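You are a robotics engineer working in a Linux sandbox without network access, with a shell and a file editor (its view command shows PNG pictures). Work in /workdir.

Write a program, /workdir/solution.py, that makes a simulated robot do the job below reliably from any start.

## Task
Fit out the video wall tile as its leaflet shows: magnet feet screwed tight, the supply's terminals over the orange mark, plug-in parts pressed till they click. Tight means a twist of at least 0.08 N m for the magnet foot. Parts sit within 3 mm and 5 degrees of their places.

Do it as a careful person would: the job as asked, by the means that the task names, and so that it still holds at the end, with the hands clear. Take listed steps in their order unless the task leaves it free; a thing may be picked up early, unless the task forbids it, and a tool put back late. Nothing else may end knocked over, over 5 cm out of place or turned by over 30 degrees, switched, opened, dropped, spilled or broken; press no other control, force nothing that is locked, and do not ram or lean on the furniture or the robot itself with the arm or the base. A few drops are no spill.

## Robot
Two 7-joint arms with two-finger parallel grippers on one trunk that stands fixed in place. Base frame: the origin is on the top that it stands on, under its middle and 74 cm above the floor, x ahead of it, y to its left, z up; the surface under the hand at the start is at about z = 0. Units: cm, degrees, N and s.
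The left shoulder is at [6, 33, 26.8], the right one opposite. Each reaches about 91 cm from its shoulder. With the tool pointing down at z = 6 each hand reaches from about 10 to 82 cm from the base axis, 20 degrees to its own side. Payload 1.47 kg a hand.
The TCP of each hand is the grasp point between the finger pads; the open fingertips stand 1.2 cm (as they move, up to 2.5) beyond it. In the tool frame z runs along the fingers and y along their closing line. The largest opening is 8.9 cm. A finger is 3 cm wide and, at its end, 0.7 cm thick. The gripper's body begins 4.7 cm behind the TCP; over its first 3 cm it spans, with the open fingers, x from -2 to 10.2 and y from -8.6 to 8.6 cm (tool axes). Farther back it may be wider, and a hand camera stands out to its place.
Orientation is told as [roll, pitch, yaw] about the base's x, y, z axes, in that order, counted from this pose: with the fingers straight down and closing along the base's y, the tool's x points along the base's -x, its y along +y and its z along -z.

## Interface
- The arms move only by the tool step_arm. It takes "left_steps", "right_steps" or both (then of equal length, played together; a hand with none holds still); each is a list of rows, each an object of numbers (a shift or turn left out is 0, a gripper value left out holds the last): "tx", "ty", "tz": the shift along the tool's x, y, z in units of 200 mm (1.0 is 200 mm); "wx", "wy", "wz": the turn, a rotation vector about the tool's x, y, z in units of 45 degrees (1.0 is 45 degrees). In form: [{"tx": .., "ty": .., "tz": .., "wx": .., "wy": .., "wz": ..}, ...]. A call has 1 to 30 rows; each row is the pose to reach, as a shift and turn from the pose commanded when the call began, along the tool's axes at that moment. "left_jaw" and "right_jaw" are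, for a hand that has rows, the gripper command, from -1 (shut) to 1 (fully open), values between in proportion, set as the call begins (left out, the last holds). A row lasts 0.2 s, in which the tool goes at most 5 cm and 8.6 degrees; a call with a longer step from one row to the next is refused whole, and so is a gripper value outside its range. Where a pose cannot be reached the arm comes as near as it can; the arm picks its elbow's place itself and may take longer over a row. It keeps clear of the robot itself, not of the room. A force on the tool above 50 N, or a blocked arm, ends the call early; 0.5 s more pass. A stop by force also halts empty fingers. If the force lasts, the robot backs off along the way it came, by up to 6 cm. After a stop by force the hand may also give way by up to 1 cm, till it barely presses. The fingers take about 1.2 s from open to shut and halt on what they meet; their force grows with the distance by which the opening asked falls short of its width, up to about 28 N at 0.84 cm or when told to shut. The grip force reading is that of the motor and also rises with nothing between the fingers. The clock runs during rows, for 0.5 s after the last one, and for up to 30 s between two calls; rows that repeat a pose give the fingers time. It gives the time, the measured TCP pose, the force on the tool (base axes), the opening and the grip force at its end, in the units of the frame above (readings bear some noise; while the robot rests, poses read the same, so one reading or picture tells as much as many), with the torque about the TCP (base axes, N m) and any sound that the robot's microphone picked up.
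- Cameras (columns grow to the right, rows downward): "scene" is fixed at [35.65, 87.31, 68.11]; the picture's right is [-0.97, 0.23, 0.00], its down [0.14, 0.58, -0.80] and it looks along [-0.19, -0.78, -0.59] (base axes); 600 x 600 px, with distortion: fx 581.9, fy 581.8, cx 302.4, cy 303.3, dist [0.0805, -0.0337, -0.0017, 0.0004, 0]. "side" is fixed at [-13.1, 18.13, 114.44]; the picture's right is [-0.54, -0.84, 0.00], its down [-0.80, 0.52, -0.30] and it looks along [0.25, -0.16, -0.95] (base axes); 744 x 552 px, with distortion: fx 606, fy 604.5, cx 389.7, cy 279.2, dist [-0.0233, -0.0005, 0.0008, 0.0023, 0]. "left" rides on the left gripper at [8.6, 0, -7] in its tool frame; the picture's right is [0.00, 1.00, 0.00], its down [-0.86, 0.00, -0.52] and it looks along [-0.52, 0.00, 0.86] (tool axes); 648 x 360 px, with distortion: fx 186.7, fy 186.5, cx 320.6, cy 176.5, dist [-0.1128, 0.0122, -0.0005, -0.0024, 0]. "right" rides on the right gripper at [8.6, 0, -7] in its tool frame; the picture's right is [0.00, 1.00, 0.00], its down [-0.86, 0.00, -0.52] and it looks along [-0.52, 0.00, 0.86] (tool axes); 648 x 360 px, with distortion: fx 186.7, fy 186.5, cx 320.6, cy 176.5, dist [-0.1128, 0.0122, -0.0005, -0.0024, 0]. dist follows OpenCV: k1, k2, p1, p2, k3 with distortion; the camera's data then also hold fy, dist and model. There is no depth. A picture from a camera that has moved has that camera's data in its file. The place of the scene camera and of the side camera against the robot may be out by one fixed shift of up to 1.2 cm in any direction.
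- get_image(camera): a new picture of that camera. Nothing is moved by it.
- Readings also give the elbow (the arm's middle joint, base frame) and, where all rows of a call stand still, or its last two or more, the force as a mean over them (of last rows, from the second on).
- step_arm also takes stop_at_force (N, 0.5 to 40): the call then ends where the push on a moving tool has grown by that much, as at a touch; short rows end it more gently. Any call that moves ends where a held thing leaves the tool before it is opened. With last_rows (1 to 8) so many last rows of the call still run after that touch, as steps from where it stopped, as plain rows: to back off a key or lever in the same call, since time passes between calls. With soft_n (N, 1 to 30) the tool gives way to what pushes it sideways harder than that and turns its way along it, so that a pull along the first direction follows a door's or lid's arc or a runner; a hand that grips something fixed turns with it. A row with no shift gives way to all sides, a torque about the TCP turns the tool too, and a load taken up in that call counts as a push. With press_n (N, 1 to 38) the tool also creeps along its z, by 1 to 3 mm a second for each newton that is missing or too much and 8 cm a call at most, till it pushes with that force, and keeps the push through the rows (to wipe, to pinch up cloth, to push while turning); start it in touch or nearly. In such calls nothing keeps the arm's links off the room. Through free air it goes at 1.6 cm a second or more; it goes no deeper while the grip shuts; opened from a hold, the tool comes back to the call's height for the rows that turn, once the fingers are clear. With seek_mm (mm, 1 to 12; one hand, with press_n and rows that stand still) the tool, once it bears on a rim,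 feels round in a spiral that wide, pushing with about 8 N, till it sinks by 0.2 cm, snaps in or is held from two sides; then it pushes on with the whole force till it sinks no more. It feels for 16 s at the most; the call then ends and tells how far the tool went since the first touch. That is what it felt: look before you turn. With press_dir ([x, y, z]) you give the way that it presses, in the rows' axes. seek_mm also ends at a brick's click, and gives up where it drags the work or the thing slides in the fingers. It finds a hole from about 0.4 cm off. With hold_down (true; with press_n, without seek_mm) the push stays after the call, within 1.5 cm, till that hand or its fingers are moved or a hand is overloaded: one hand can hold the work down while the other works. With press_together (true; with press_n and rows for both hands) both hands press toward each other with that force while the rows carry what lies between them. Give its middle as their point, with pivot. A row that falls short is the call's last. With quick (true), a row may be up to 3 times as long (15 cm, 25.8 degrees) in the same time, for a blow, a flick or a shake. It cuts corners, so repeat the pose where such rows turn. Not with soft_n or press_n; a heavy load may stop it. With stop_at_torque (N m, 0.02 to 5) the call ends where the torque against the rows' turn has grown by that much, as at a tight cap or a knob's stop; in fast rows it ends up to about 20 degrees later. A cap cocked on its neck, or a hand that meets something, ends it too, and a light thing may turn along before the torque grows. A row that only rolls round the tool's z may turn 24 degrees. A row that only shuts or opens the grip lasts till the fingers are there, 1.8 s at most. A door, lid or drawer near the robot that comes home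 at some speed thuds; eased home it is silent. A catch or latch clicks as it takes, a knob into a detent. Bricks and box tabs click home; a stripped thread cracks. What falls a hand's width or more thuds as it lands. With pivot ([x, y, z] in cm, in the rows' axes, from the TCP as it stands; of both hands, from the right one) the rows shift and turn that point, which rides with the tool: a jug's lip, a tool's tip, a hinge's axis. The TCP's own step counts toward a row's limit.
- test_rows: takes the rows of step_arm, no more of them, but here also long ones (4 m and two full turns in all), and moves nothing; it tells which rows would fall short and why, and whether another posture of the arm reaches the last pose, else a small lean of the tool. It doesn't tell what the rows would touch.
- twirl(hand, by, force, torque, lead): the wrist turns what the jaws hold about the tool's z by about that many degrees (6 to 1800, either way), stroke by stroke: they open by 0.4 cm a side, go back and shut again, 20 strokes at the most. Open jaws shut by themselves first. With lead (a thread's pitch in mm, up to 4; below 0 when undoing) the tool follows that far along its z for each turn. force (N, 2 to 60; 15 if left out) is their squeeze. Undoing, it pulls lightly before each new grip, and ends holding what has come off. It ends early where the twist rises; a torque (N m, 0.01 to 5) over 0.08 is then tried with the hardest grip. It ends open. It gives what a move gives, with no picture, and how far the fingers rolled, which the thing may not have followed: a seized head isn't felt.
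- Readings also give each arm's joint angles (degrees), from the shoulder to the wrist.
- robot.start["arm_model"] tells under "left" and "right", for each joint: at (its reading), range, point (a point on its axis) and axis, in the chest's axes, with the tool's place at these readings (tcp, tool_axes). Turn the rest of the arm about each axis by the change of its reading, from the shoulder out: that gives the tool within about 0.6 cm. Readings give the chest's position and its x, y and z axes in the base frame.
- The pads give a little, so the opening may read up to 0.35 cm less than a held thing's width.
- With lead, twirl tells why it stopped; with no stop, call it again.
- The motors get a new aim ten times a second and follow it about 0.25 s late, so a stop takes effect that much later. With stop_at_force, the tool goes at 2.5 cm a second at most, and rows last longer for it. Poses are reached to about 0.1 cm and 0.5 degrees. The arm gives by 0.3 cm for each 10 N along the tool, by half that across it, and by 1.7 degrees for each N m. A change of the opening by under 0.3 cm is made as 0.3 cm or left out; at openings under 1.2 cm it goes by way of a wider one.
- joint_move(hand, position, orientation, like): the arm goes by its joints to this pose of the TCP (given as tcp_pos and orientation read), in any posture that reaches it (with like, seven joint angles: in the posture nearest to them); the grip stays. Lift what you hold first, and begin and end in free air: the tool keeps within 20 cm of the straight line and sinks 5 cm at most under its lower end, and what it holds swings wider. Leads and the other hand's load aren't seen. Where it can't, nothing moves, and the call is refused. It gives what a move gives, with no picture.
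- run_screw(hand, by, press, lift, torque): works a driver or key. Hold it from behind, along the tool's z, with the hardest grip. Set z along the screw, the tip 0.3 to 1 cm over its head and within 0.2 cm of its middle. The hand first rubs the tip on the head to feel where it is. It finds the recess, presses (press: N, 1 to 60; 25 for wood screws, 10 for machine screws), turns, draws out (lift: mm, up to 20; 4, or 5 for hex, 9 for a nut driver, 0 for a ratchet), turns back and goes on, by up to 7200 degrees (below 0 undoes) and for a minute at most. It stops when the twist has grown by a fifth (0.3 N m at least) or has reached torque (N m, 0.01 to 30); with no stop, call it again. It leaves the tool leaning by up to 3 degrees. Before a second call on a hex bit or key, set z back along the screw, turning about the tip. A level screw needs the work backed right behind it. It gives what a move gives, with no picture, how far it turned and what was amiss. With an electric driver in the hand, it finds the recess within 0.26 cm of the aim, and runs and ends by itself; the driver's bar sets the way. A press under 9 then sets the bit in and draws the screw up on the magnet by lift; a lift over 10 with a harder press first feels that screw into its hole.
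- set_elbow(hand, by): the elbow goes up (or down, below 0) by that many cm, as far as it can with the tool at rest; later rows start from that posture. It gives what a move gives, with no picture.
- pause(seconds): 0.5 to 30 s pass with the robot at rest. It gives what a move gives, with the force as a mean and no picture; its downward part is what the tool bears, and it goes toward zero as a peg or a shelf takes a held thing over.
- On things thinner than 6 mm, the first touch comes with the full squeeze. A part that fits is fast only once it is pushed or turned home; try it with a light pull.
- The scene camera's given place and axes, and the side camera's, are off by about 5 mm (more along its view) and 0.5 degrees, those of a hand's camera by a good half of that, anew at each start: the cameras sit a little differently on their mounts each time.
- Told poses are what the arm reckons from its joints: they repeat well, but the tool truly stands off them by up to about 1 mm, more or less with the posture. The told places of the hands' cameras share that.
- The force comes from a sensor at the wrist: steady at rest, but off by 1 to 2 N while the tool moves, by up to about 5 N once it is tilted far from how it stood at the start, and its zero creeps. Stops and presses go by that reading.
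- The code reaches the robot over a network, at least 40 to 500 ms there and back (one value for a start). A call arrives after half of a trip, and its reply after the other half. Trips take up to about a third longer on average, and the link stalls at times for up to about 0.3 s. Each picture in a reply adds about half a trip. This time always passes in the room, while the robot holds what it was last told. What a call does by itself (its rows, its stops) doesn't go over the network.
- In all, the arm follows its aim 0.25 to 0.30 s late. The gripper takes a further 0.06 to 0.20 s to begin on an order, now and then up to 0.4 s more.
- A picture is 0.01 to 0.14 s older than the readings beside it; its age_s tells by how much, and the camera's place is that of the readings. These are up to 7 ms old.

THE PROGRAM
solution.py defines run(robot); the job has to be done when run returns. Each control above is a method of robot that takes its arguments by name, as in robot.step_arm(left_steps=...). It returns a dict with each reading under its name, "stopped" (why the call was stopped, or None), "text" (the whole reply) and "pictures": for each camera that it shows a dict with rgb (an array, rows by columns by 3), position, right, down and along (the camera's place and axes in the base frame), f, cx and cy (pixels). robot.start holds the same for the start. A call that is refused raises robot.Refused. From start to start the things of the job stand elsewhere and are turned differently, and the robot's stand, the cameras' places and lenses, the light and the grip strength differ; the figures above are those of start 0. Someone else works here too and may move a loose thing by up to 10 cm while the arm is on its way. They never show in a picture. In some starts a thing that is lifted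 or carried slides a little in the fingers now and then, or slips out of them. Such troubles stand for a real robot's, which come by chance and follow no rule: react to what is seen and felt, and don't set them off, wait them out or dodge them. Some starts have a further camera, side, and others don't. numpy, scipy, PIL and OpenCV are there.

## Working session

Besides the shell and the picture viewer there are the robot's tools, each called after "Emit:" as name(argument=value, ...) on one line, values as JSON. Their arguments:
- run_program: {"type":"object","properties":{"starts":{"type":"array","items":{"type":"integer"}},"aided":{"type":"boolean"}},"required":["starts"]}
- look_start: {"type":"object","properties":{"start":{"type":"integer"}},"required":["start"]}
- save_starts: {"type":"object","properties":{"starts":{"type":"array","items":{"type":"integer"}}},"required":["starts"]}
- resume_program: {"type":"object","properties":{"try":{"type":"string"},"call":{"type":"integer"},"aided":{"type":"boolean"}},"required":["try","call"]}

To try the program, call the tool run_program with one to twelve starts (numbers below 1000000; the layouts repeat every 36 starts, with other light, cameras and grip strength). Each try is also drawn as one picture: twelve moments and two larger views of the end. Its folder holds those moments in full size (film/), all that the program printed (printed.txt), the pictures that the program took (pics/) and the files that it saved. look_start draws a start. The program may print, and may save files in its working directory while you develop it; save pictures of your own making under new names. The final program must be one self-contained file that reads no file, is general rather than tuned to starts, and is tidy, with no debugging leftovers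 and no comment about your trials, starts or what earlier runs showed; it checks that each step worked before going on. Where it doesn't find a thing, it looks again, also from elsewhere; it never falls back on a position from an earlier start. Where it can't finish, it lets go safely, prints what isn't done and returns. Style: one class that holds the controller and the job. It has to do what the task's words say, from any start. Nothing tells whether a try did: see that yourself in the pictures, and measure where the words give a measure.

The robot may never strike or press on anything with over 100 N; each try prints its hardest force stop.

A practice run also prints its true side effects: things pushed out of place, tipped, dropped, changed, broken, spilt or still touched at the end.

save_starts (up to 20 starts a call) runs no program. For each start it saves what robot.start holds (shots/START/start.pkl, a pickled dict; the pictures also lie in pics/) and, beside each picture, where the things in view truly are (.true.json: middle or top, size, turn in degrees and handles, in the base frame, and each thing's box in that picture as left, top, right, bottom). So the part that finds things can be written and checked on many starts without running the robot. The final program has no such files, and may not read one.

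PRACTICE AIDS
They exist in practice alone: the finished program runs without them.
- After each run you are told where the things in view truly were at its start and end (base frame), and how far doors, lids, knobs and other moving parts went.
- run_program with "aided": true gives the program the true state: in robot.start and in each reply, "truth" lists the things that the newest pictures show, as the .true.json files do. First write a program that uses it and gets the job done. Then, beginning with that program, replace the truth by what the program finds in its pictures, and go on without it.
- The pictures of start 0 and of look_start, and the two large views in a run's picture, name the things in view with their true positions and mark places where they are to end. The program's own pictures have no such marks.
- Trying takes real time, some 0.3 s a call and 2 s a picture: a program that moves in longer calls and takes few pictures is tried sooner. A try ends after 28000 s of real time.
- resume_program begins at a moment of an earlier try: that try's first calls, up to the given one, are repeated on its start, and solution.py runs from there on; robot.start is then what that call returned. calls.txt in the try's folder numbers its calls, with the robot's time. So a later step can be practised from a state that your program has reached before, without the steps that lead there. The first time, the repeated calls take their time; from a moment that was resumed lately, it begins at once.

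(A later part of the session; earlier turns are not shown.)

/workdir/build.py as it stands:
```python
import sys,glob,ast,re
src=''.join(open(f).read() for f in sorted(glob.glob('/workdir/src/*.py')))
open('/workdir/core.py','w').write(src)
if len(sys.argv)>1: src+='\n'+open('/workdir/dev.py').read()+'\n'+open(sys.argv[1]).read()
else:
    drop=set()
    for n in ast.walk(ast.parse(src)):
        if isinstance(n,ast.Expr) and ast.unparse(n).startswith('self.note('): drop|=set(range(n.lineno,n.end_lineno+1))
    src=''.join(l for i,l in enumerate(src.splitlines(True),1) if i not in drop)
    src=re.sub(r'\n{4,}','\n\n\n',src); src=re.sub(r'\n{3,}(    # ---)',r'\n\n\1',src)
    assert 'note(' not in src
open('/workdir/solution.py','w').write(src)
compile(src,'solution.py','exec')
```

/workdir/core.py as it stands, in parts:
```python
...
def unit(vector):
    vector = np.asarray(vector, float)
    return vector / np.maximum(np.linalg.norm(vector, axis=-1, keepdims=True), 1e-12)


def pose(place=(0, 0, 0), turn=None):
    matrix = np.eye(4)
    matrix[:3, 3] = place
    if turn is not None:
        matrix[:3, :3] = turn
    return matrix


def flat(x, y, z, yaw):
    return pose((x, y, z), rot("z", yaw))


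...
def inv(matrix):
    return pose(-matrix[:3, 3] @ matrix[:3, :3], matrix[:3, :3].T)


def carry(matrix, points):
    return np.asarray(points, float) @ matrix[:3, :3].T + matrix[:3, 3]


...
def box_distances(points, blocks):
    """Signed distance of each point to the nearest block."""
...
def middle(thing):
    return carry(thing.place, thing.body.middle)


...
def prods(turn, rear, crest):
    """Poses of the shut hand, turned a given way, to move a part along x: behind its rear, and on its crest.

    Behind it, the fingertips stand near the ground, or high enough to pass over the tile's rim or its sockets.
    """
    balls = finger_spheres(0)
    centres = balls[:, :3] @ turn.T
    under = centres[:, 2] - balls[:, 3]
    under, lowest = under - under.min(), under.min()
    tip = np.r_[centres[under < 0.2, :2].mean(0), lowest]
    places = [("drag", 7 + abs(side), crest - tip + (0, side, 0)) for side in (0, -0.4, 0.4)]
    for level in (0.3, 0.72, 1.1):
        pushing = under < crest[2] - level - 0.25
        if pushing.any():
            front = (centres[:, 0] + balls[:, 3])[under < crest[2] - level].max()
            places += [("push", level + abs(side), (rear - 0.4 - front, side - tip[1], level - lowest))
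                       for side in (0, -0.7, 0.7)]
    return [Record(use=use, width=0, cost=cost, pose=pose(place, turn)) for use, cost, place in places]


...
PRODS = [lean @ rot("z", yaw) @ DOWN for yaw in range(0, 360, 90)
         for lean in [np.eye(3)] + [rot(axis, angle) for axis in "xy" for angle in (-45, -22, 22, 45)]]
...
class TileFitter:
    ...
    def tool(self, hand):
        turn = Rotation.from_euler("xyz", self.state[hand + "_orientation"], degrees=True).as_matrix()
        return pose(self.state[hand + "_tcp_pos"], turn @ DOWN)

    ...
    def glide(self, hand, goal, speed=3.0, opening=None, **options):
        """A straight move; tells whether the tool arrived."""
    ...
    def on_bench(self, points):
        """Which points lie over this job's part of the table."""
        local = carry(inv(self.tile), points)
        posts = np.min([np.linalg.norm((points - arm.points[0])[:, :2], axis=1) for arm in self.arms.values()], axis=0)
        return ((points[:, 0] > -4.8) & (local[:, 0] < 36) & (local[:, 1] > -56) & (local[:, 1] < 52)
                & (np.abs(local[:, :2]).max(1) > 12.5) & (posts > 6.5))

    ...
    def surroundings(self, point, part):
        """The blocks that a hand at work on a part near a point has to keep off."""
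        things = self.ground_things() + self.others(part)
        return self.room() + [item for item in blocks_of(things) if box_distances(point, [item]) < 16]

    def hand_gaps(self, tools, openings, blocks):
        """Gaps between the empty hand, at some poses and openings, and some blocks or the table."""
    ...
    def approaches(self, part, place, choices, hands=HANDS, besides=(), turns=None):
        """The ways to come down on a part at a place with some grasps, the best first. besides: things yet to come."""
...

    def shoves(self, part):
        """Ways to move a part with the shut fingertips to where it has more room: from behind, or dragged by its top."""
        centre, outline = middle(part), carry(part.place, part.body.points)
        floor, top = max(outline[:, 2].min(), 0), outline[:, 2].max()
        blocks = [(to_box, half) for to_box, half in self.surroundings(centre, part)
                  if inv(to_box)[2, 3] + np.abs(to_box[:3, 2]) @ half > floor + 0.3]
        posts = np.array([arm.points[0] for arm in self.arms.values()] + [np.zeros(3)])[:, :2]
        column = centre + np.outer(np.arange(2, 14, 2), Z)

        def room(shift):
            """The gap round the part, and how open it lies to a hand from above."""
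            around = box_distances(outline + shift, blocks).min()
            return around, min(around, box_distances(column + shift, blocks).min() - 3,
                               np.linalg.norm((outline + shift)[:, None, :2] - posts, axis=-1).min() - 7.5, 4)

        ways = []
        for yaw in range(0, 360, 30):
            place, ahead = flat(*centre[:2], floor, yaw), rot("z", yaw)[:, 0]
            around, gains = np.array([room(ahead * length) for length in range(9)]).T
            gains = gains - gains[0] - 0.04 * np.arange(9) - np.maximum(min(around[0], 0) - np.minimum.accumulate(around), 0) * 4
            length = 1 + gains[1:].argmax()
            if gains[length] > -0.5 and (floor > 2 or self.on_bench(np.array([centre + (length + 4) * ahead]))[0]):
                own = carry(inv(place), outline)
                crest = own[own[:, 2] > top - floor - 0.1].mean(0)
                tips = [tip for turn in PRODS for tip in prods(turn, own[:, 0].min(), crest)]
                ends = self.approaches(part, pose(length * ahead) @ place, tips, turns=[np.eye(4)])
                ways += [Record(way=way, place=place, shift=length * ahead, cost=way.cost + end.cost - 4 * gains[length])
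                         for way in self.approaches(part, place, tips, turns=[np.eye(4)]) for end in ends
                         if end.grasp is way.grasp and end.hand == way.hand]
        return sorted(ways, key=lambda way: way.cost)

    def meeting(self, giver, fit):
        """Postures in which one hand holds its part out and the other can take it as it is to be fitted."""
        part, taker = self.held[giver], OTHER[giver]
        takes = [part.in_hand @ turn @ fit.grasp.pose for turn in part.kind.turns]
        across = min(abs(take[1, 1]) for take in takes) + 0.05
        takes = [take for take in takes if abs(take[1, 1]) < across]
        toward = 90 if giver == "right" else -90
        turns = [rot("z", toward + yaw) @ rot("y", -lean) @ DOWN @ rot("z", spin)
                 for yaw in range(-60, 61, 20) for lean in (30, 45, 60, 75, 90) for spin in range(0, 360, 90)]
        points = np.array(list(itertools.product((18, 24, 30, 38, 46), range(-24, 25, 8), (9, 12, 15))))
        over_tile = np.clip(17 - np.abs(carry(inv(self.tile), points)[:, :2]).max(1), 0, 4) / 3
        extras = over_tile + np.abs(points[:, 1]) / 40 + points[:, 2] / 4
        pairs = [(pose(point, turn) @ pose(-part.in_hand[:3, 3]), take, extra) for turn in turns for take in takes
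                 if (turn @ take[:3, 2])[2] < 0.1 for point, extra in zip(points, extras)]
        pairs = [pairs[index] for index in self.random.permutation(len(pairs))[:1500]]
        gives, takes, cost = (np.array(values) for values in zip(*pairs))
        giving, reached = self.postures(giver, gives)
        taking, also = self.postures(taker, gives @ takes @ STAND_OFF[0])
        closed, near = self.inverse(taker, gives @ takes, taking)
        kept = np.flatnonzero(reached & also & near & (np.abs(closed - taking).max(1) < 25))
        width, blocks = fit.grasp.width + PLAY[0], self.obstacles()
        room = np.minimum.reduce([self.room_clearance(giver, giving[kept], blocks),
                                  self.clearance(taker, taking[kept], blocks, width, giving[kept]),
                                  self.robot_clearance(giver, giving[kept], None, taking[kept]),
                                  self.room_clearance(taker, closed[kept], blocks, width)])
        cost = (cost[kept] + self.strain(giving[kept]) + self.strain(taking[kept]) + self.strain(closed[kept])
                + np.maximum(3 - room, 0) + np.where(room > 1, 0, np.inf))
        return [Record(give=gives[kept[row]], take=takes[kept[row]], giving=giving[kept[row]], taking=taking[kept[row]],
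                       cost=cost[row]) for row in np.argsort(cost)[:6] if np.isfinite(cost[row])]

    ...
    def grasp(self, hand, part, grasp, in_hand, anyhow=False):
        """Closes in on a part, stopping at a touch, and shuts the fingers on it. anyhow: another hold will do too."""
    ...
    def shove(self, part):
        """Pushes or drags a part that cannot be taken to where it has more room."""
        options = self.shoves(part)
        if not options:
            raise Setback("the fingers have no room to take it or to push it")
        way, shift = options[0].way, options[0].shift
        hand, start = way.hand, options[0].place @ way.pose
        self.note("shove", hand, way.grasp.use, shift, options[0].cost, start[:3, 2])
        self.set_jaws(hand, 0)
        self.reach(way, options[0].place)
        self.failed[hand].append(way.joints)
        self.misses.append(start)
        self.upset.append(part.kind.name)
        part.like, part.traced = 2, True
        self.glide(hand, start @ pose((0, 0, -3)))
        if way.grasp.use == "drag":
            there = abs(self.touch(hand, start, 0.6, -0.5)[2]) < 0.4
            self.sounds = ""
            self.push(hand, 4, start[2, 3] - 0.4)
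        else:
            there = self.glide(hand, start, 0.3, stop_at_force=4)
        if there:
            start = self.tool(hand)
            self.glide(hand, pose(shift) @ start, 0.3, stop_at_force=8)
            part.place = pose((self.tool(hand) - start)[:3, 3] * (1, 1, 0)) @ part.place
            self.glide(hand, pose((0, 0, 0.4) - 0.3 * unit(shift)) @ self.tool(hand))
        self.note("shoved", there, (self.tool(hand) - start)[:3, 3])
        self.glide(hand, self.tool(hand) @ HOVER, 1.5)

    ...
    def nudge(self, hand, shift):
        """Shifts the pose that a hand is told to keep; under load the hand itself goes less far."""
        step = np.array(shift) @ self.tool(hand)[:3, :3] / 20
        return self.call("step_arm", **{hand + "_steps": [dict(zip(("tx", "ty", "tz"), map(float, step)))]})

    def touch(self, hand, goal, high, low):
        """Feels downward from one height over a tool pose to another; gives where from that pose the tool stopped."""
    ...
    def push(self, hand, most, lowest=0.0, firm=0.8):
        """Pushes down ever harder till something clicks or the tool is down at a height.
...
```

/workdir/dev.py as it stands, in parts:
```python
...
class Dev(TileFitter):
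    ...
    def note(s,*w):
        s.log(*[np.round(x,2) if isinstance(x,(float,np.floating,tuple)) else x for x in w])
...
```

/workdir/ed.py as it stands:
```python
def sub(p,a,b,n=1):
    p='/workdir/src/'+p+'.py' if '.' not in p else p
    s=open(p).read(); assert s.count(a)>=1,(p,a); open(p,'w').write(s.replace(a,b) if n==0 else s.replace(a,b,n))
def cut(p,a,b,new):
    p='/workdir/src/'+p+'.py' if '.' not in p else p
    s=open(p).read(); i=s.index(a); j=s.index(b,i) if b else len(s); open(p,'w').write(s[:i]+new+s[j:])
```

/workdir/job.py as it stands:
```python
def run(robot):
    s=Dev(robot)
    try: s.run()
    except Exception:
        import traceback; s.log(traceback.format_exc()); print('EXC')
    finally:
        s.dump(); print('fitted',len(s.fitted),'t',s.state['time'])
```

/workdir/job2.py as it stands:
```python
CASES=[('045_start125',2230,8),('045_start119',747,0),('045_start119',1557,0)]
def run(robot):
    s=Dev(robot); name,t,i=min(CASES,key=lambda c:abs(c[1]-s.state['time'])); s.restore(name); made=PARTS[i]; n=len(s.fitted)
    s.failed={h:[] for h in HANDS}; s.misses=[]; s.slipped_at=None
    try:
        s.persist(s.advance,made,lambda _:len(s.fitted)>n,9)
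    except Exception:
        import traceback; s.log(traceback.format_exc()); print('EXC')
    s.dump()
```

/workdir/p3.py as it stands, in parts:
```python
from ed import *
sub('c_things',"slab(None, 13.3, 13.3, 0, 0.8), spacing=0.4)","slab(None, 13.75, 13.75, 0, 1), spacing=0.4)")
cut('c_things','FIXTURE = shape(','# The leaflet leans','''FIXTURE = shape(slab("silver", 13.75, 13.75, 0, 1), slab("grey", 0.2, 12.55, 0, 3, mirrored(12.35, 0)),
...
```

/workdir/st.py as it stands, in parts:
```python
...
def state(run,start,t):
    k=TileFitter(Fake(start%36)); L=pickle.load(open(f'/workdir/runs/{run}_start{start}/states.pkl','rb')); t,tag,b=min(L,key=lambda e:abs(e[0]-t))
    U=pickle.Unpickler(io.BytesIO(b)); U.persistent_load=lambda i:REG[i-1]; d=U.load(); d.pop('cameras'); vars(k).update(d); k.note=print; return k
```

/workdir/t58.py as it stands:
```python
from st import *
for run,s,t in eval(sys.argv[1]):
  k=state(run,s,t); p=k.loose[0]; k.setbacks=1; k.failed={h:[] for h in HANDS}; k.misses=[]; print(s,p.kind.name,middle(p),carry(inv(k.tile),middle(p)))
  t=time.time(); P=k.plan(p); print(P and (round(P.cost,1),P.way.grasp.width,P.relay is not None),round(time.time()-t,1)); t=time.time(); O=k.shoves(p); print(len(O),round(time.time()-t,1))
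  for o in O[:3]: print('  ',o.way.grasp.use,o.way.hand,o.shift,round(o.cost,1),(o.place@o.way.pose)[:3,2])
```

View /workdir/v/a.png

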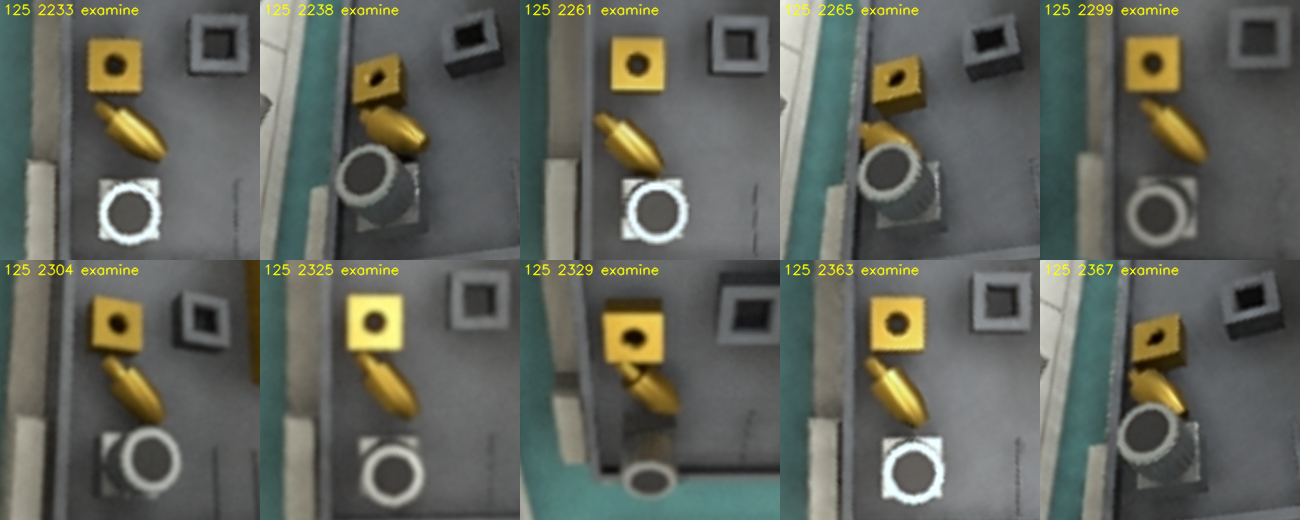

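```bash
cd /workdir && python3 - <<'E'
from ed import *
cut('i_plan','    def shoves(','    def meeting(','''    def shoves(self, part):
        """Ways to move a part with the shut fingertips to where it has more room: from behind, or dragged by its top."""
        centre, outline = middle(part), carry(part.place, part.body.points)
        lowest, blocks = outline[:, 2].min(), self.surroundings(centre, part)
        floor = next((level for level in (0, 2.4) if abs(lowest - level) < 0.35), lowest)
        outline[:, 2] += floor - lowest
        walls = [(to_box, half) for to_box, half in blocks if inv(to_box)[2, 3] + np.abs(to_box[:3, 2]) @ half > floor + 0.3]
        posts = np.array([arm.points[0] for arm in self.arms.values()] + [np.zeros(3)])[:, :2]
        column, lengths = centre + np.outer(np.arange(2, 14, 2), Z), np.arange(9)

        def room(shift):
            """The gap round the part, and how open it lies to a hand from above."""
            around = box_distances(outline + shift, walls).min()
            return around, min(around, box_distances(column + shift, walls).min() - 3,
                               np.linalg.norm((outline + shift)[:, None, :2] - posts, axis=-1).min() - 7.5, 4)

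        options = []
        for yaw in range(0, 360, 30):
            place = flat(*centre[:2], floor, yaw)
            shifts = np.outer(lengths, place[:3, 0])
            around, gains = np.array([room(shift) for shift in shifts]).T
            possible = (lengths > 0) & (np.minimum.accumulate(around) > min(around[0], 0) - 0.15)
            possible &= (floor > 2) | self.on_bench(centre + shifts + 4 * place[:3, 0])
            gains = np.where(possible, gains - gains[0] + 0.3 * np.minimum(lengths, 3) - 0.04 * lengths, -np.inf)
            own = carry(inv(place), outline)
            crest = own[own[:, 2] > own[:, 2].max() - 0.1].mean(0)
            tips = [tip for turn in PRODS for tip in prods(turn, own[:, 0].min(), crest)]
            ways = self.approaches(part, place, tips, turns=[np.eye(4)]) if gains.max() > -0.5 else []
            if ways:
                paths = np.array([pose(shift) @ place @ way.pose for way in ways for shift in shifts])
                gaps = self.hand_gaps(paths, np.zeros(len(paths)), blocks).reshape(len(ways), -1)
                worth = np.where(np.minimum.accumulate(gaps, axis=1) > -0.03, gains, -np.inf)
                options += [Record(way=way, place=place, shift=shifts[row.argmax()], cost=way.cost - 4 * row.max())
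                            for way, row in zip(ways, worth) if row.max() > -0.5]
        return sorted(options, key=lambda option: option.cost)

''')
sub('c_things','for level in (0.3, 0.72, 1.1):','for level in (0.25, 0.68, 1.08):')
cut('j_hand','''        if way.grasp.use == "drag":''','''        self.note("shoved"''','''        dragging = way.grasp.use == "drag"
        if abs(self.touch(hand, start, 1.4, -0.5 * dragging)[2]) < 0.35:
            self.sounds = ""
            if dragging:
                self.push(hand, 4, start[2, 3] - 0.4)
            elif self.state["stopped"]:
                self.nudge(hand, 0.15 * Z)
            start = self.tool(hand)
            self.glide(hand, pose(shift) @ start, 0.3, stop_at_force=8)
            part.place = pose((self.tool(hand) - start)[:3, 3] * (1, 1, 0)) @ part.place
            self.glide(hand, pose((0, 0, 0.4) - 0.3 * unit(shift)) @ self.tool(hand))
''')
sub('j_hand','self.note("shoved", there, ','self.note("shoved", ')
E
python3 build.py job2.py; export OMP_NUM_THREADS=1 OPENBLAS_NUM_THREADS=1; time python3 t58.py "[('045',125,2238)]" | cut -c1-200 | head -20
```

```text
125 locating pin [46.45  8.47  3.18] [10.    7.32  3.18]
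None 0.4
497 2.4
   push right [-3.  0.  0.] -2.9 [ 0.  0. -1.]
   push left [-3.  0.  0.] -2.5 [ 0.  0. -1.]
   push right [-3.  0.  0.] -1.8 [ 0.37 -0.   -0.93]
real	0m4.122s
user	0m3.955s
sys	0m0.157s
```

Emit:
resume_program(try="045_start125", call=1242, aided=true)

```text
start 125: the program ran to its end; ended at 2437 s after 141 calls; force stops 0; side effects: none; picture: runs/052_start125/film.png
truly, at the start (base frame, cm): power supply middle [20.5, -24.1, 1.5], turned -88.0 degrees; hub cover middle [33.6, -22.3, 1.5], turned -95.0 degrees; magnet foot middle [31.4, 41.7, 1.2], turned -92.0 degrees; magnet foot middle [23.4, 18.4, 1.2], turned -19.0 degrees; magnet foot middle [32.2, 17.2, 1.0], turned 170.0 degrees; magnet foot middle [19.1, 20.5, 1.2], turned 178.0 degrees; locating pin middle [19.7, 12.7, 0.7], turned 92.0 degrees; locating pin middle [54.8, 35.8, 0.7], turned 75.0 degrees; side lock middle [43.3, 18.2, 0.8], turned -87.0 degrees; side lock middle [40.0, 40.3, 0.8], turned 143.0 degrees; power inlet middle [41.1, -17.7, 1.4], turned -123.0 degrees; power outlet middle [48.8, -25.3, 1.4], turned -141.0 degrees; carrying handle middle [10.8, 11.7, 0.7], turned -156.0 degrees; hub board middle [56.7, -36.3, 0.9], turned -17.0 degrees; receiving card middle [61.3, -45.2, 0.8], turned -22.0 degrees; video wall tile middle [36.5, 1.0, 2.2], turned -90.0 degrees
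truly, at the end (base frame, cm): power supply middle [31.2, 1.1, 3.9], turned -90.0 degrees; hub cover middle [37.9, 1.0, 3.9], turned -90.0 degrees; magnet foot middle [46.6, 11.1, 3.9], turned 104.0 degrees; magnet foot middle [46.5, -9.1, 3.9], turned 17.0 degrees; magnet foot middle [26.4, 11.1, 3.9], turned 155.0 degrees; magnet foot middle [26.3, -9.1, 3.9], turned -94.0 degrees; locating pin middle [47.0, -4.2, 4.1], turned -57.0 degrees; locating pin middle [54.8, 35.8, 0.7], turned 75.0 degrees; side lock middle [36.4, -9.2, 3.7], turned -90.0 degrees; side lock middle [36.5, 11.2, 3.7], turned 90.0 degrees; power inlet middle [26.3, 5.6, 4.0], turned -168.0 degrees; power outlet middle [26.2, -3.6, 4.0], turned -51.0 degrees; carrying handle middle [10.8, 11.7, 0.7], turned -156.0 degrees; tile leaflet middle [62.4, 1.0, 13.3], turned -90.0 degrees; video wall tile middle [36.4, 1.0, 2.2], turned -90.0 degrees; narrow led module middle [28.9, 65.0, 6.4], turned -90.0 degrees
```

```bash
cd /workdir && python3 build.py job.py
```

```text
(no output)
```

Emit:
run_program(starts=[131,132,133,134,135,136,137,138,139,140,141,142], aided=true)

```text
start 131: the program ran to its end; ended at 3112 s after 1631 calls; force stops 0; side effects: none; picture: runs/053_start131/film.png
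truly, at the start (base frame, cm): power supply middle [18.0, -45.8, 1.5], turned -81.0 degrees; hub cover middle [37.5, -58.0, 1.5], turned -85.0 degrees; magnet foot middle [35.6, -13.7, 1.0], turned -177.0 degrees; magnet foot middle [18.9, -24.6, 1.2], turned -139.0 degrees; magnet foot middle [12.8, -20.8, 1.2], turned 135.0 degrees; magnet foot middle [7.0, -5.8, 1.2], turned 27.0 degrees; locating pin middle [28.4, 1.9, 2.0], turned 13.0 degrees; locating pin middle [23.0, -4.3, 0.7], turned 92.0 degrees; side lock middle [16.9, 8.4, 0.8], turned 81.0 degrees; side lock middle [7.7, -15.3, 0.8], turned -106.0 degrees; power inlet middle [39.6, -76.4, 1.4], turned 11.0 degrees; power outlet middle [31.0, -72.2, 1.4], turned 44.0 degrees; carrying handle middle [56.1, 3.5, 0.7], turned -39.0 degrees; hub board middle [60.0, -67.9, 0.9], turned -114.0 degrees; receiving card middle [29.0, -63.5, 0.8], turned 98.0 degrees; lock holder middle [43.5, -2.0, 0.7], turned -90.0 degrees
truly, at the end (base frame, cm): power supply middle [31.2, -29.0, 3.9], turned -90.0 degrees; hub cover middle [37.9, -29.0, 3.9], turned 90.0 degrees; magnet foot middle [26.4, -39.1, 3.9], turned -137.0 degrees; magnet foot middle [46.6, -39.1, 3.9], turned -83.0 degrees; magnet foot middle [26.4, -18.9, 3.9], turned 124.0 degrees; magnet foot middle [46.6, -18.9, 3.9], turned -115.0 degrees; locating pin middle [47.0, -34.2, 4.1], turned -151.0 degrees; locating pin middle [47.1, -23.8, 4.1], turned 2.0 degrees; side lock middle [36.5, -18.8, 3.7], turned -90.0 degrees; side lock middle [36.5, -39.2, 3.7], turned 90.0 degrees; power inlet middle [26.3, -24.4, 4.0], turned -166.0 degrees; power outlet middle [26.3, -33.6, 4.0], turned -1.0 degrees; carrying handle middle [43.5, -29.0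, 4.7], turned 90.0 degrees; hub board middle [37.9, -29.0, 3.4], turned 90.0 degrees; receiving card middle [37.9, -29.0, 4.1], turned 91.0 degrees; pillar base middle [34.0, 54.0, 2.1], turned -90.0 degrees
fitted 15 t 3111.9

start 132: the program ran to its end; ended at 2379 s after 1311 calls; force stops 0; side effects: none; picture: runs/053_start132/film.png
truly, at the start (base frame, cm): power supply middle [19.0, -26.5, 1.5], turned -35.0 degrees; hub cover middle [41.7, -28.5, 1.5], turned -92.0 degrees; magnet foot middle [18.0, 31.0, 1.2], turned 123.0 degrees; magnet foot middle [43.6, 17.5, 1.2], turned -89.0 degrees; magnet foot middle [28.1, 39.7, 1.2], turned -30.0 degrees; magnet foot middle [17.6, 21.2, 1.2], turned 109.0 degrees; locating pin middle [21.7, 4.8, 0.8], turned -158.0 degrees; locating pin middle [34.1, 40.6, 0.7], turned 9.0 degrees; side lock middle [46.9, 42.7, 0.8], turned 70.0 degrees; side lock middle [56.9, 27.9, 0.8], turned 114.0 degrees; power inlet middle [52.0, -28.2, 1.4], turned -19.0 degrees; power outlet middle [51.6, -35.2, 1.4], turned -103.0 degrees; carrying handle middle [58.2, 37.3, 0.7], turned -84.0 degrees; hub board middle [32.5, -23.0, 0.9], turned -92.0 degrees; receiving card middle [40.1, -43.9, 0.8], turned 64.0 degrees; tile leaflet middle [62.4, 1.0, 13.3], turned -90.0 degrees
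truly, at the end (base frame, cm): power supply middle [31.3, 1.0, 3.9], turned -90.0 degrees; hub cover middle [37.9, 0.9, 3.9], turned 90.0 degrees; magnet foot middle [26.4, 11.1, 3.9], turned -171.0 degrees; magnet foot middle [46.6, -9.1, 3.9], turned -94.0 degrees; magnet foot middle [26.4, -9.1, 3.9], turned 92.0 degrees; magnet foot middle [46.6, 11.1, 3.9], turned 118.0 degrees; locating pin middle [47.1, 6.2, 4.1], turned -169.0 degrees; locating pin middle [47.1, -4.2, 4.1], turned -173.0 degrees; side lock middle [36.5, -9.2, 3.7], turned 90.0 degrees; side lock middle [36.5, 11.2, 3.7], turned 90.0 degrees; power inlet middle [26.3, 5.6, 4.0], turned 70.0 degrees; power outlet middle [26.3, -3.6, 4.0], turned -148.0 degrees; carrying handle middle [43.5, 1.0, 4.7], turned -90.0 degrees; hub board middle [37.9, 1.0, 3.4], turned -90.0 degrees; receiving card middle [37.9, 1.0, 4.1], turned -90.0 degrees; narrow led module middle [28.9, 65.0, 6.4], turned -90.0 degrees
fitted 15 t 2378.8

start 133: the program ran to its end; ended at 3331 s after 1592 calls; force stops 2, the hardest at 50 N; side effects: none; picture: runs/053_start133/film.png
truly, at the start (base frame, cm): power supply middle [32.9, -34.9, 1.5], turned -10.0 degrees; hub cover middle [44.4, -47.4, 1.5], turned 37.0 degrees; magnet foot middle [54.7, 27.4, 1.2], turned 6.0 degrees; magnet foot middle [32.6, 8.4, 1.2], turned -2.0 degrees; magnet foot middle [17.4, 9.0, 1.2], turned 61.0 degrees; magnet foot middle [30.4, 32.3, 1.2], turned 111.0 degrees; locating pin middle [16.7, 15.7, 0.7], turned -131.0 degrees; locating pin middle [11.5, 16.7, 0.7], turned -74.0 degrees; side lock middle [15.4, -4.9, 0.8], turned -31.0 degrees; side lock middle [48.4, 31.7, 0.8], turned 7.0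 degrees; power inlet middle [48.4, -28.7, 1.4], turned 4.0 degrees; power outlet middle [26.0, -42.2, 1.4], turned -122.0 degrees; carrying handle middle [39.6, 27.5, 0.7], turned -147.0 degrees; hub board middle [16.2, -33.9, 0.9], turned 78.0 degrees; receiving card middle [18.7, -46.0, 0.8], turned -71.0 degrees; tile leaflet middle [62.4, -8.8, 13.3], turned -91.0 degrees
truly, at the end (base frame, cm): power supply middle [31.2, -9.0, 3.9], turned -90.0 degrees; hub cover middle [37.9, -9.0, 3.9], turned 90.0 degrees; magnet foot middle [26.4, -19.1, 3.9], turned -98.0 degrees; magnet foot middle [46.6, -19.1, 3.9], turned 2.0 degrees; magnet foot middle [46.6, 1.1, 3.9], turned -158.0 degrees; magnet foot middle [26.4, 1.1, 3.9], turned 130.0 degrees; locating pin middle [47.0, -3.8, 4.1], turned 180.0 degrees; locating pin middle [47.1, -14.2, 4.1], turned 174.0 degrees; side lock middle [36.5, -19.2, 3.7], turned 90.0 degrees; side lock middle [36.5, 1.2, 3.7], turned 90.0 degrees; power inlet middle [26.3, -4.4, 4.0], turned 49.0 degrees; power outlet middle [26.3, -13.6, 4.0], turned -2.0 degrees; carrying handle middle [43.5, -9.0, 4.7], turned 90.0 degrees; hub board middle [37.9, -9.0, 3.4], turned 90.0 degrees; receiving card middle [37.9, -9.0, 4.0], turned 90.0 degrees; narrow led module middle [28.9, 55.0, 6.4], turned -90.0 degrees
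fitted 15 t 3330.7

start 134: the program ran to its end; ended at 3100 s after 1432 calls; force stops 0; side effects: none; picture: runs/053_start134/film.png
truly, at the start (base frame, cm): power supply middle [28.0, -33.0, 1.5], turned -9.0 degrees; hub cover middle [43.8, -35.8, 1.5], turned -95.0 degrees; magnet foot middle [12.9, 14.2, 1.2], turned 2.0 degrees; magnet foot middle [58.0, 23.4, 1.2], turned -72.0 degrees; magnet foot middle [37.9, 30.1, 1.2], turned 7.0 degrees; magnet foot middle [12.4, -5.4, 1.2], turned -116.0 degrees; locating pin middle [39.0, 7.4, 0.7], turned -107.0 degrees; locating pin middle [15.0, 4.7, 0.7], turned -6.0 degrees; side lock middle [26.8, 6.6, 0.8], turned -97.0 degrees; side lock middle [45.0, 7.3, 0.8], turned -69.0 degrees; power inlet middle [29.4, -45.7, 1.4], turned 109.0 degrees; power outlet middle [33.8, -51.7, 1.4], turned 92.0 degrees; carrying handle middle [47.1, 18.0, 2.6], turned -90.0 degrees; hub board middle [18.4, -51.0, 0.9], turned -79.0 degrees; receiving card middle [56.3, -36.8, 0.8], turned -87.0 degrees; tile leaflet middle [62.4, -9.0, 13.3], turned -90.0 degrees
truly, at the end (base frame, cm): power supply middle [31.2, -9.0, 3.9], turned -90.0 degrees; hub cover middle [37.9, -9.1, 3.9], turned 90.0 degrees; magnet foot middle [26.4, 1.0, 3.9], turned 61.0 degrees; magnet foot middle [46.6, 1.0, 3.9], turned -80.0 degrees; magnet foot middle [46.6, -19.2, 3.9], turned 84.0 degrees; magnet foot middle [26.4, -19.2, 3.9], turned -65.0 degrees; locating pin middle [47.0, -14.2, 4.1], turned 12.0 degrees; locating pin middle [47.1, -3.9, 4.2], turned -12.0 degrees; side lock middle [36.5, -19.3, 3.7], turned 90.0 degrees; side lock middle [36.5, 1.1, 3.7], turned 90.0 degrees; power inlet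 middle [26.3, -4.5, 4.0], turned 168.0 degrees; power outlet middle [26.3, -13.7, 4.0], turned -178.0 degrees; carrying handle middle [43.5, -9.1, 4.7], turned 90.0 degrees; hub board middle [37.9, -9.1, 3.4], turned 90.0 degrees; receiving card middle [37.9, -9.1, 4.1], turned 89.0 degrees; narrow led module middle [39.7, 55.0, 6.4], turned -90.0 degrees
fitted 15 t 3100.2

start 135: the program ran to its end; ended at 2248 s after 955 calls; force stops 0; side effects: none; picture: runs/053_start135/film.png
truly, at the start (base frame, cm): power supply middle [11.2, -17.3, 1.5], turned -103.0 degrees; hub cover middle [38.4, -38.3, 1.5], turned 93.0 degrees; magnet foot middle [16.4, -5.5, 1.2], turned 20.0 degrees; magnet foot middle [23.1, 18.6, 1.2], turned 104.0 degrees; magnet foot middle [46.8, 17.4, 1.2], turned 169.0 degrees; magnet foot middle [6.7, 23.0, 1.2], turned 113.0 degrees; locating pin middle [25.6, 36.7, 0.6], turned 92.0 degrees; locating pin middle [16.4, 0.6, 0.7], turned 153.0 degrees; side lock middle [16.8, 13.9, 0.8], turned -79.0 degrees; side lock middle [16.9, 34.7, 0.8], turned -131.0 degrees; power inlet middle [46.5, -24.9, 1.4], turned 136.0 degrees; power outlet middle [21.4, -23.4, 1.4], turned -65.0 degrees; carrying handle middle [35.7, 23.9, 2.1], turned -89.0 degrees; hub board middle [34.9, -22.2, 0.9], turned -59.0 degrees; receiving card middle [54.8, -38.9, 0.8], turned 154.0 degrees; narrow led module middle [39.7, 65.0, 6.4], turned -90.0 degrees
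truly, at the end (base frame, cm): power supply middle [11.2, -17.3, 1.5], turned -103.0 degrees; hub cover middle [38.4, -38.3, 1.5], turned 93.0 degrees; magnet foot middle [46.6, -9.1, 3.9], turned -95.0 degrees; magnet foot middle [26.4, 11.0, 3.9], turned 92.0 degrees; magnet foot middle [46.6, 11.1, 3.9], turned 151.0 degrees; magnet foot middle [15.1, 84.6, 1.0], turned 158.0 degrees; locating pin middle [25.6, 36.7, 0.6], turned 92.0 degrees; locating pin middle [16.4, 0.6, 0.7], turned 153.0 degrees; side lock middle [16.8, 13.9, 0.8], turned -79.0 degrees; side lock middle [16.9, 34.7, 0.8], turned -131.0 degrees; power inlet middle [46.5, -24.9, 1.4], turned 136.0 degrees; power outlet middle [21.4, -23.4, 1.4], turned -65.0 degrees; carrying handle middle [35.7, 23.9, 2.1], turned -89.0 degrees; hub board middle [34.9, -22.2, 0.9], turned -59.0 degrees; receiving card middle [54.8, -38.9, 0.8], turned 154.0 degrees; narrow led module middle [28.9, 65.0, 6.4], turned -90.0 degrees
fitted 3 t 2247.7

start 136: the program ran to its end; ended at 2670 s after 1485 calls; force stops 1, the hardest at 50 N; side effects: none; picture: runs/053_start136/film.png
truly, at the start (base frame, cm): power supply middle [21.7, -36.8, 1.5], turned 31.0 degrees; hub cover middle [37.4, -29.6, 1.5], turned 149.0 degrees; magnet foot middle [35.6, 38.7, 1.2], turned 138.0 degrees; magnet foot middle [20.0, 37.9, 1.2], turned -69.0 degrees; magnet foot middle [51.5, 24.2, 1.2], turned -18.0 degrees; magnet foot middle [43.5, 11.5, 1.2], turned 110.0 degrees; locating pin middle [38.5, 14.0, 0.7], turned -95.0 degrees; locating pin middle [29.8, 15.8, 0.7], turned -121.0 degrees; side lock middle [11.6, 4.5, 0.8], turned -33.0 degrees; side lock middle [-0.4, 21.0, 0.8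], turned 32.0 degrees; power inlet middle [19.1, -46.7, 1.4], turned -92.0 degrees; power outlet middle [48.9, -29.7, 1.4], turned 83.0 degrees; carrying handle middle [7.7, 16.4, 0.7], turned -83.0 degrees; hub board middle [12.8, -9.3, 0.9], turned -91.0 degrees; receiving card middle [43.1, -45.2, 0.8], turned 85.0 degrees; tile leaflet middle [56.6, -2.8, 13.3], turned -90.0 degrees
truly, at the end (base frame, cm): power supply middle [26.2, -3.9, 3.9], turned -90.0 degrees; hub cover middle [32.9, -4.0, 3.9], turned 90.0 degrees; magnet foot middle [21.3, -14.1, 3.9], turned 13.0 degrees; magnet foot middle [41.5, -14.1, 3.9], turned -4.0 degrees; magnet foot middle [21.4, 6.1, 3.9], turned 90.0 degrees; magnet foot middle [41.6, 6.1, 3.9], turned 113.0 degrees; locating pin middle [42.1, 1.2, 4.1], turned 168.0 degrees; locating pin middle [42.1, -9.2, 4.1], turned -17.0 degrees; side lock middle [31.5, 6.2, 3.7], turned -90.0 degrees; side lock middle [31.4, -14.2, 3.7], turned -90.0 degrees; power inlet middle [21.3, 0.6, 4.0], turned 175.0 degrees; power outlet middle [21.3, -8.6, 4.0], turned -172.0 degrees; carrying handle middle [38.5, -4.0, 4.7], turned 90.0 degrees; hub board middle [32.9, -4.0, 3.4], turned -90.0 degrees; receiving card middle [32.9, -4.0, 4.1], turned 90.0 degrees; narrow led module middle [23.9, 60.0, 6.4], turned -90.0 degrees
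fitted 15 t 2669.5

start 137: the program ran to its end; ended at 2829 s after 1371 calls; force stops 1, the hardest at 50 N; side effects: none; picture: runs/053_start137/film.png
truly, at the start (base frame, cm): power supply middle [7.5, -62.8, 1.5], turned 17.0 degrees; hub cover middle [53.9, -80.7, 1.5], turned -161.0 degrees; magnet foot middle [18.1, -43.3, 1.2], turned 179.0 degrees; magnet foot middle [35.7, -12.5, 1.2], turned -101.0 degrees; magnet foot middle [31.4, -32.2, 1.0], turned -171.0 degrees; locating pin middle [16.2, -49.2, 0.7], turned -99.0 degrees; locating pin middle [30.7, -7.0, 0.7], turned 76.0 degrees; side lock middle [47.1, -7.3, 0.8], turned -118.0 degrees; side lock middle [39.7, -26.6, 1.6], turned -81.0 degrees; power inlet middle [41.5, -93.4, 1.4], turned -27.0 degrees; power outlet middle [23.0, -68.6, 1.4], turned 17.0 degrees; carrying handle middle [56.9, -16.2, 0.7], turned -123.0 degrees; hub board middle [30.0, -85.3, 0.9], turned -154.0 degrees; receiving card middle [35.4, -71.4, 0.8], turned -69.0 degrees; knurled knob middle [43.0, 3.0, 0.9], turned -90.0 degrees; lock holder middle [41.8, -23.1, 0.7], turned -81.0 degrees
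truly, at the end (base frame, cm): power supply middle [31.2, -48.9, 3.9], turned -90.0 degrees; hub cover middle [37.9, -48.9, 3.9], turned 90.0 degrees; magnet foot middle [46.6, -59.0, 3.9], turned 83.0 degrees; magnet foot middle [26.4, -59.1, 3.9], turned -3.0 degrees; magnet foot middle [26.4, -38.9, 3.9], turned -77.0 degrees; magnet foot middle [46.6, -38.8, 3.9], turned 0.0 degrees; locating pin middle [47.0, -43.7, 4.1], turned 14.0 degrees; locating pin middle [47.1, -54.1, 4.1], turned 174.0 degrees; side lock middle [36.5, -38.8, 3.7], turned 90.0 degrees; side lock middle [36.5, -59.2, 3.7], turned -90.0 degrees; power inlet middle [26.3, -44.4, 4.0], turned 3.0 degrees; power outlet middle [26.3, -53.6, 4.0], turned 33.0 degrees; carrying handle middle [43.5, -48.9, 4.7], turned -90.0 degrees; hub board middle [37.9, -49.0, 3.4], turned -90.0 degrees; receiving card middle [37.9, -49.0, 4.1], turned -90.0 degrees; corner post middle [37.3, 52.0, 7.5], turned -90.0 degrees
fitted 15 t 2829.3

start 138: the program ran to its end; ended at 2565 s after 1197 calls; force stops 0; side effects: none; picture: runs/053_start138/film.png
truly, at the start (base frame, cm): power supply middle [30.4, -65.3, 1.5], turned 157.0 degrees; hub cover middle [18.5, -79.7, 1.5], turned -56.0 degrees; magnet foot middle [21.3, -1.0, 1.2], turned 77.0 degrees; magnet foot middle [43.2, -21.9, 1.2], turned -150.0 degrees; magnet foot middle [36.9, -1.0, 1.2], turned 136.0 degrees; magnet foot middle [19.2, -26.6, 1.2], turned 66.0 degrees; locating pin middle [38.0, -22.5, 0.7], turned -17.0 degrees; locating pin middle [18.9, -35.8, 0.7], turned 79.0 degrees; side lock middle [11.2, -19.4, 0.8], turned -51.0 degrees; side lock middle [60.1, -13.2, 0.8], turned 62.0 degrees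; power inlet middle [46.4, -57.4, 1.4], turned 60.0 degrees; power outlet middle [37.5, -56.0, 1.4], turned -128.0 degrees; carrying handle middle [46.2, -1.2, 0.7], turned 8.0 degrees; hub board middle [4.2, -51.0, 0.9], turned -63.0 degrees; receiving card middle [45.2, -65.0, 0.8], turned -40.0 degrees; lock holder middle [43.5, -12.0, 0.7], turned -90.0 degrees
truly, at the end (base frame, cm): power supply middle [31.2, -38.9, 3.9], turned -90.0 degrees; hub cover middle [37.9, -38.9, 3.9], turned 90.0 degrees; magnet foot middle [46.5, -28.8, 3.9], turned -146.0 degrees; magnet foot middle [26.3, -28.9, 3.9], turned -4.0 degrees; magnet foot middle [46.5, -49.0, 3.9], turned 110.0 degrees; magnet foot middle [26.3, -49.1, 3.9], turned 85.0 degrees; locating pin middle [47.0, -44.1, 4.1], turned -179.0 degrees; locating pin middle [47.0, -33.7, 4.1], turned 165.0 degrees; side lock middle [36.4, -28.7, 3.7], turned -90.0 degrees; side lock middle [36.4, -49.1, 3.7], turned 90.0 degrees; power inlet middle [26.2, -34.4, 4.0], turned -150.0 degrees; power outlet middle [26.2, -43.6, 4.0], turned 142.0 degrees; carrying handle middle [43.4, -38.9, 4.7], turned 90.0 degrees; hub board middle [37.8, -38.9, 3.4], turned -90.0 degrees; receiving card middle [37.8, -38.9, 4.0], turned 90.0 degrees; post holder middle [40.5, 62.0, 1.4], turned -90.0 degrees
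fitted 15 t 2564.8

start 139: the program ran to its end; ended at 2712 s after 1508 calls; force stops 1, the hardest at 50 N; side effects: none; picture: runs/053_start139/film.png
truly, at the start (base frame, cm): power supply middle [25.1, -50.9, 1.5], turned 22.0 degrees; hub cover middle [31.3, -27.9, 1.5], turned -2.0 degrees; magnet foot middle [18.0, 2.1, 1.2], turned -66.0 degrees; magnet foot middle [20.6, 8.0, 1.2], turned -107.0 degrees; magnet foot middle [12.0, 21.5, 1.2], turned 46.0 degrees; magnet foot middle [32.8, 7.7, 1.2], turned -157.0 degrees; locating pin middle [12.9, -4.7, 0.7], turned 158.0 degrees; locating pin middle [28.3, 7.4, 0.7], turned -168.0 degrees; side lock middle [55.3, 25.8, 0.8], turned 30.0 degrees; side lock middle [18.1, -5.2, 0.8], turned 8.0 degrees; power inlet middle [62.2, -47.3, 1.4], turned -146.0 degrees; power outlet middle [42.1, -42.4, 1.4], turned 12.0 degrees; carrying handle middle [10.3, 7.3, 0.7], turned -65.0 degrees; hub board middle [16.1, -25.5, 0.9], turned -87.0 degrees; receiving card middle [21.0, -36.5, 0.8], turned -1.0 degrees; tile leaflet middle [62.6, -10.7, 13.3], turned -89.0 degrees
truly, at the end (base frame, cm): power supply middle [31.2, -9.0, 3.9], turned -90.0 degrees; hub cover middle [37.9, -9.0, 3.9], turned 90.0 degrees; magnet foot middle [46.6, -19.1, 3.9], turned 61.0 degrees; magnet foot middle [46.6, 1.1, 3.9], turned 153.0 degrees; magnet foot middle [26.4, 1.1, 3.9], turned -116.0 degrees; magnet foot middle [26.4, -19.1, 3.9], turned -75.0 degrees; locating pin middle [47.0, -14.2, 4.1], turned 9.0 degrees; locating pin middle [46.9, -3.8, 4.1], turned 27.0 degrees; side lock middle [36.5, -19.2, 3.7], turned 90.0 degrees; side lock middle [36.5, 1.2, 3.8], turned 90.0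 degrees; power inlet middle [26.3, -4.4, 4.0], turned 108.0 degrees; power outlet middle [26.3, -13.6, 4.0], turned -77.0 degrees; carrying handle middle [43.5, -9.0, 4.7], turned 90.0 degrees; hub board middle [37.9, -9.0, 3.4], turned 90.0 degrees; receiving card middle [37.8, -9.0, 4.1], turned 91.0 degrees; narrow led module middle [28.9, 55.0, 6.4], turned -90.0 degrees
fitted 15 t 2711.6

start 140: the program ran to its end; ended at 4206 s after 1791 calls; force stops 0; side effects: none; picture: runs/053_start140/film.png
truly, at the start (base frame, cm): power supply middle [25.1, -35.8, 1.5], turned -87.0 degrees; hub cover middle [52.5, -55.7, 1.5], turned 166.0 degrees; magnet foot middle [22.6, 37.4, 1.2], turned -39.0 degrees; magnet foot middle [13.8, 10.3, 1.2], turned 4.0 degrees; magnet foot middle [56.7, 19.1, 1.2], turned -150.0 degrees; magnet foot middle [13.4, -2.3, 1.2], turned 168.0 degrees; locating pin middle [19.7, -11.8, 0.7], turned 97.0 degrees; locating pin middle [33.0, 6.9, 0.7], turned 65.0 degrees; side lock middle [42.5, 9.2, 0.8], turned 85.0 degrees; side lock middle [9.4, 16.3, 0.8], turned 123.0 degrees; power inlet middle [41.9, -51.3, 1.4], turned 3.0 degrees; power outlet middle [17.5, -22.9, 1.4], turned 8.0 degrees; carrying handle middle [43.6, 34.9, 0.7], turned -177.0 degrees; hub board middle [34.2, -39.6, 0.9], turned -87.0 degrees; receiving card middle [16.5, -48.0, 0.8], turned 1.0 degrees; lock holder middle [43.5, 18.0, 0.7], turned -90.0 degrees
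truly, at the end (base frame, cm): power supply middle [31.3, -9.0, 3.9], turned -90.0 degrees; hub cover middle [37.9, -9.1, 3.9], turned -90.0 degrees; magnet foot middle [26.4, -19.1, 3.9], turned -48.0 degrees; magnet foot middle [26.4, 1.1, 3.9], turned 40.0 degrees; magnet foot middle [46.6, 1.0, 3.9], turned 50.0 degrees; magnet foot middle [46.6, -19.2, 3.9], turned -111.0 degrees; locating pin middle [47.1, -14.2, 4.1], turned -36.0 degrees; locating pin middle [47.1, -3.9, 4.1], turned 169.0 degrees; side lock middle [36.5, 1.2, 3.7], turned 90.0 degrees; side lock middle [36.5, -19.2, 3.7], turned -90.0 degrees; power inlet middle [26.3, -4.4, 4.0], turned -57.0 degrees; power outlet middle [26.3, -13.6, 4.0], turned 24.0 degrees; carrying handle middle [43.5, -9.1, 4.7], turned 90.0 degrees; hub board middle [37.9, -9.0, 3.4], turned -90.0 degrees; receiving card middle [37.9, -9.0, 4.1], turned -90.0 degrees; narrow led module middle [28.9, 55.0, 6.4], turned -90.0 degrees
fitted 15 t 4205.5

start 141: the program ran to its end; ended at 3444 s after 1530 calls; force stops 0; side effects: none; picture: runs/053_start141/film.png
truly, at the start (base frame, cm): power supply middle [20.5, -33.0, 1.5], turned -83.0 degrees; hub cover middle [36.0, -25.1, 1.5], turned -171.0 degrees; magnet foot middle [16.7, 38.4, 1.2], turned 125.0 degrees; magnet foot middle [12.3, 22.9, 1.2], turned -110.0 degrees; magnet foot middle [45.8, 39.7, 1.2], turned 94.0 degrees; magnet foot middle [14.6, 6.4, 1.2], turned -93.0 degrees; locating pin middle [17.3, 15.1, 0.7], turned 0.0 degrees; locating pin middle [13.8, -2.9, 0.7], turned 130.0 degrees; side lock middle [18.4, 30.6, 0.8], turned -167.0 degrees; side lock middle [31.2, 42.2, 0.8], turned 60.0 degrees;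 power inlet middle [32.1, -39.1, 1.4], turned 111.0 degrees; power outlet middle [43.6, -37.0, 1.4], turned 91.0 degrees; carrying handle middle [48.8, 21.1, 0.7], turned 53.0 degrees; hub board middle [56.2, -36.6, 0.9], turned -171.0 degrees; receiving card middle [53.5, -46.3, 0.8], turned 162.0 degrees; tile leaflet middle [62.4, 1.0, 13.3], turned -90.0 degrees
truly, at the end (base frame, cm): power supply middle [31.2, 1.0, 3.9], turned -90.0 degrees; hub cover middle [37.9, 1.0, 3.9], turned -90.0 degrees; magnet foot middle [26.4, 11.1, 3.9], turned -123.0 degrees; magnet foot middle [26.4, -9.1, 3.9], turned 172.0 degrees; magnet foot middle [46.6, 11.1, 3.9], turned -120.0 degrees; magnet foot middle [46.6, -9.1, 3.9], turned -163.0 degrees; locating pin middle [47.1, -4.2, 4.1], turned -170.0 degrees; locating pin middle [47.1, 6.2, 4.1], turned 173.0 degrees; side lock middle [36.5, 11.2, 3.7], turned -90.0 degrees; side lock middle [36.5, -9.2, 3.7], turned 90.0 degrees; power inlet middle [26.3, 5.6, 4.0], turned -174.0 degrees; power outlet middle [26.3, -3.6, 4.0], turned 151.0 degrees; carrying handle middle [43.5, 1.0, 4.7], turned 90.0 degrees; narrow led module middle [28.9, 65.0, 6.4], turned -90.0 degrees; narrow led module middle [34.3, 65.0, 6.4], turned -90.0 degrees; narrow led module middle [39.7, 65.0, 6.4], turned -90.0 degrees
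fitted 15 t 3444.2

start 142: the program ran to its end; ended at 1700 s after 684 calls; force stops 0; side effects: none; picture: runs/053_start142/film.png
truly, at the start (base frame, cm): power supply middle [16.7, -47.1, 1.5], turned -94.0 degrees; hub cover middle [40.4, -31.4, 1.5], turned 175.0 degrees; magnet foot middle [36.2, 7.3, 1.2], turned -86.0 degrees; magnet foot middle [52.7, 21.2, 1.2], turned 95.0 degrees; magnet foot middle [37.1, 33.3, 1.2], turned 160.0 degrees; magnet foot middle [9.9, 7.1, 1.2], turned 150.0 degrees; locating pin middle [8.8, 18.2, 0.7], turned -7.0 degrees; locating pin middle [35.5, 16.6, 0.7], turned 46.0 degrees; side lock middle [44.8, 29.8, 0.8], turned 149.0 degrees; side lock middle [18.4, -0.3, 0.8], turned 138.0 degrees; power inlet middle [13.6, -20.3, 1.4], turned 125.0 degrees; power outlet middle [26.1, -40.0, 1.4], turned -124.0 degrees; carrying handle middle [24.8, 32.0, 0.7], turned 180.0 degrees; hub board middle [37.3, -47.2, 0.9], turned 40.0 degrees; receiving card middle [51.5, -52.3, 0.8], turned -65.0 degrees; tile leaflet middle [62.4, -9.0, 13.3], turned -90.0 degrees
truly, at the end (base frame, cm): power supply middle [16.7, -47.1, 1.5], turned -94.0 degrees; hub cover middle [40.4, -31.4, 1.5], turned 175.0 degrees; magnet foot middle [53.0, -18.7, 1.2], turned 74.0 degrees; magnet foot middle [46.5, 1.1, 3.9], turned -76.0 degrees; magnet foot middle [26.4, -19.1, 3.9], turned -144.0 degrees; magnet foot middle [26.3, 1.1, 3.9], turned -99.0 degrees; locating pin middle [8.8, 18.2, 0.7], turned -7.0 degrees; locating pin middle [35.5, 16.6, 0.7], turned 46.0 degrees; side lock middle [44.8, 29.8, 0.8], turned 149.0 degrees; side lock middle [18.4, -0.3, 0.8], turned 138.0 degrees; power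 inlet middle [13.6, -20.3, 1.4], turned 125.0 degrees; power outlet middle [26.2, -40.1, 1.4], turned -124.0 degrees; carrying handle middle [24.8, 32.0, 0.7], turned 180.0 degrees; hub board middle [14.1, 9.8, 0.9], turned 47.0 degrees; receiving card middle [51.5, -52.3, 0.8], turned -65.0 degrees; narrow led module middle [28.9, 55.0, 6.4], turned -90.0 degrees
fitted 3 t 1700.0
```

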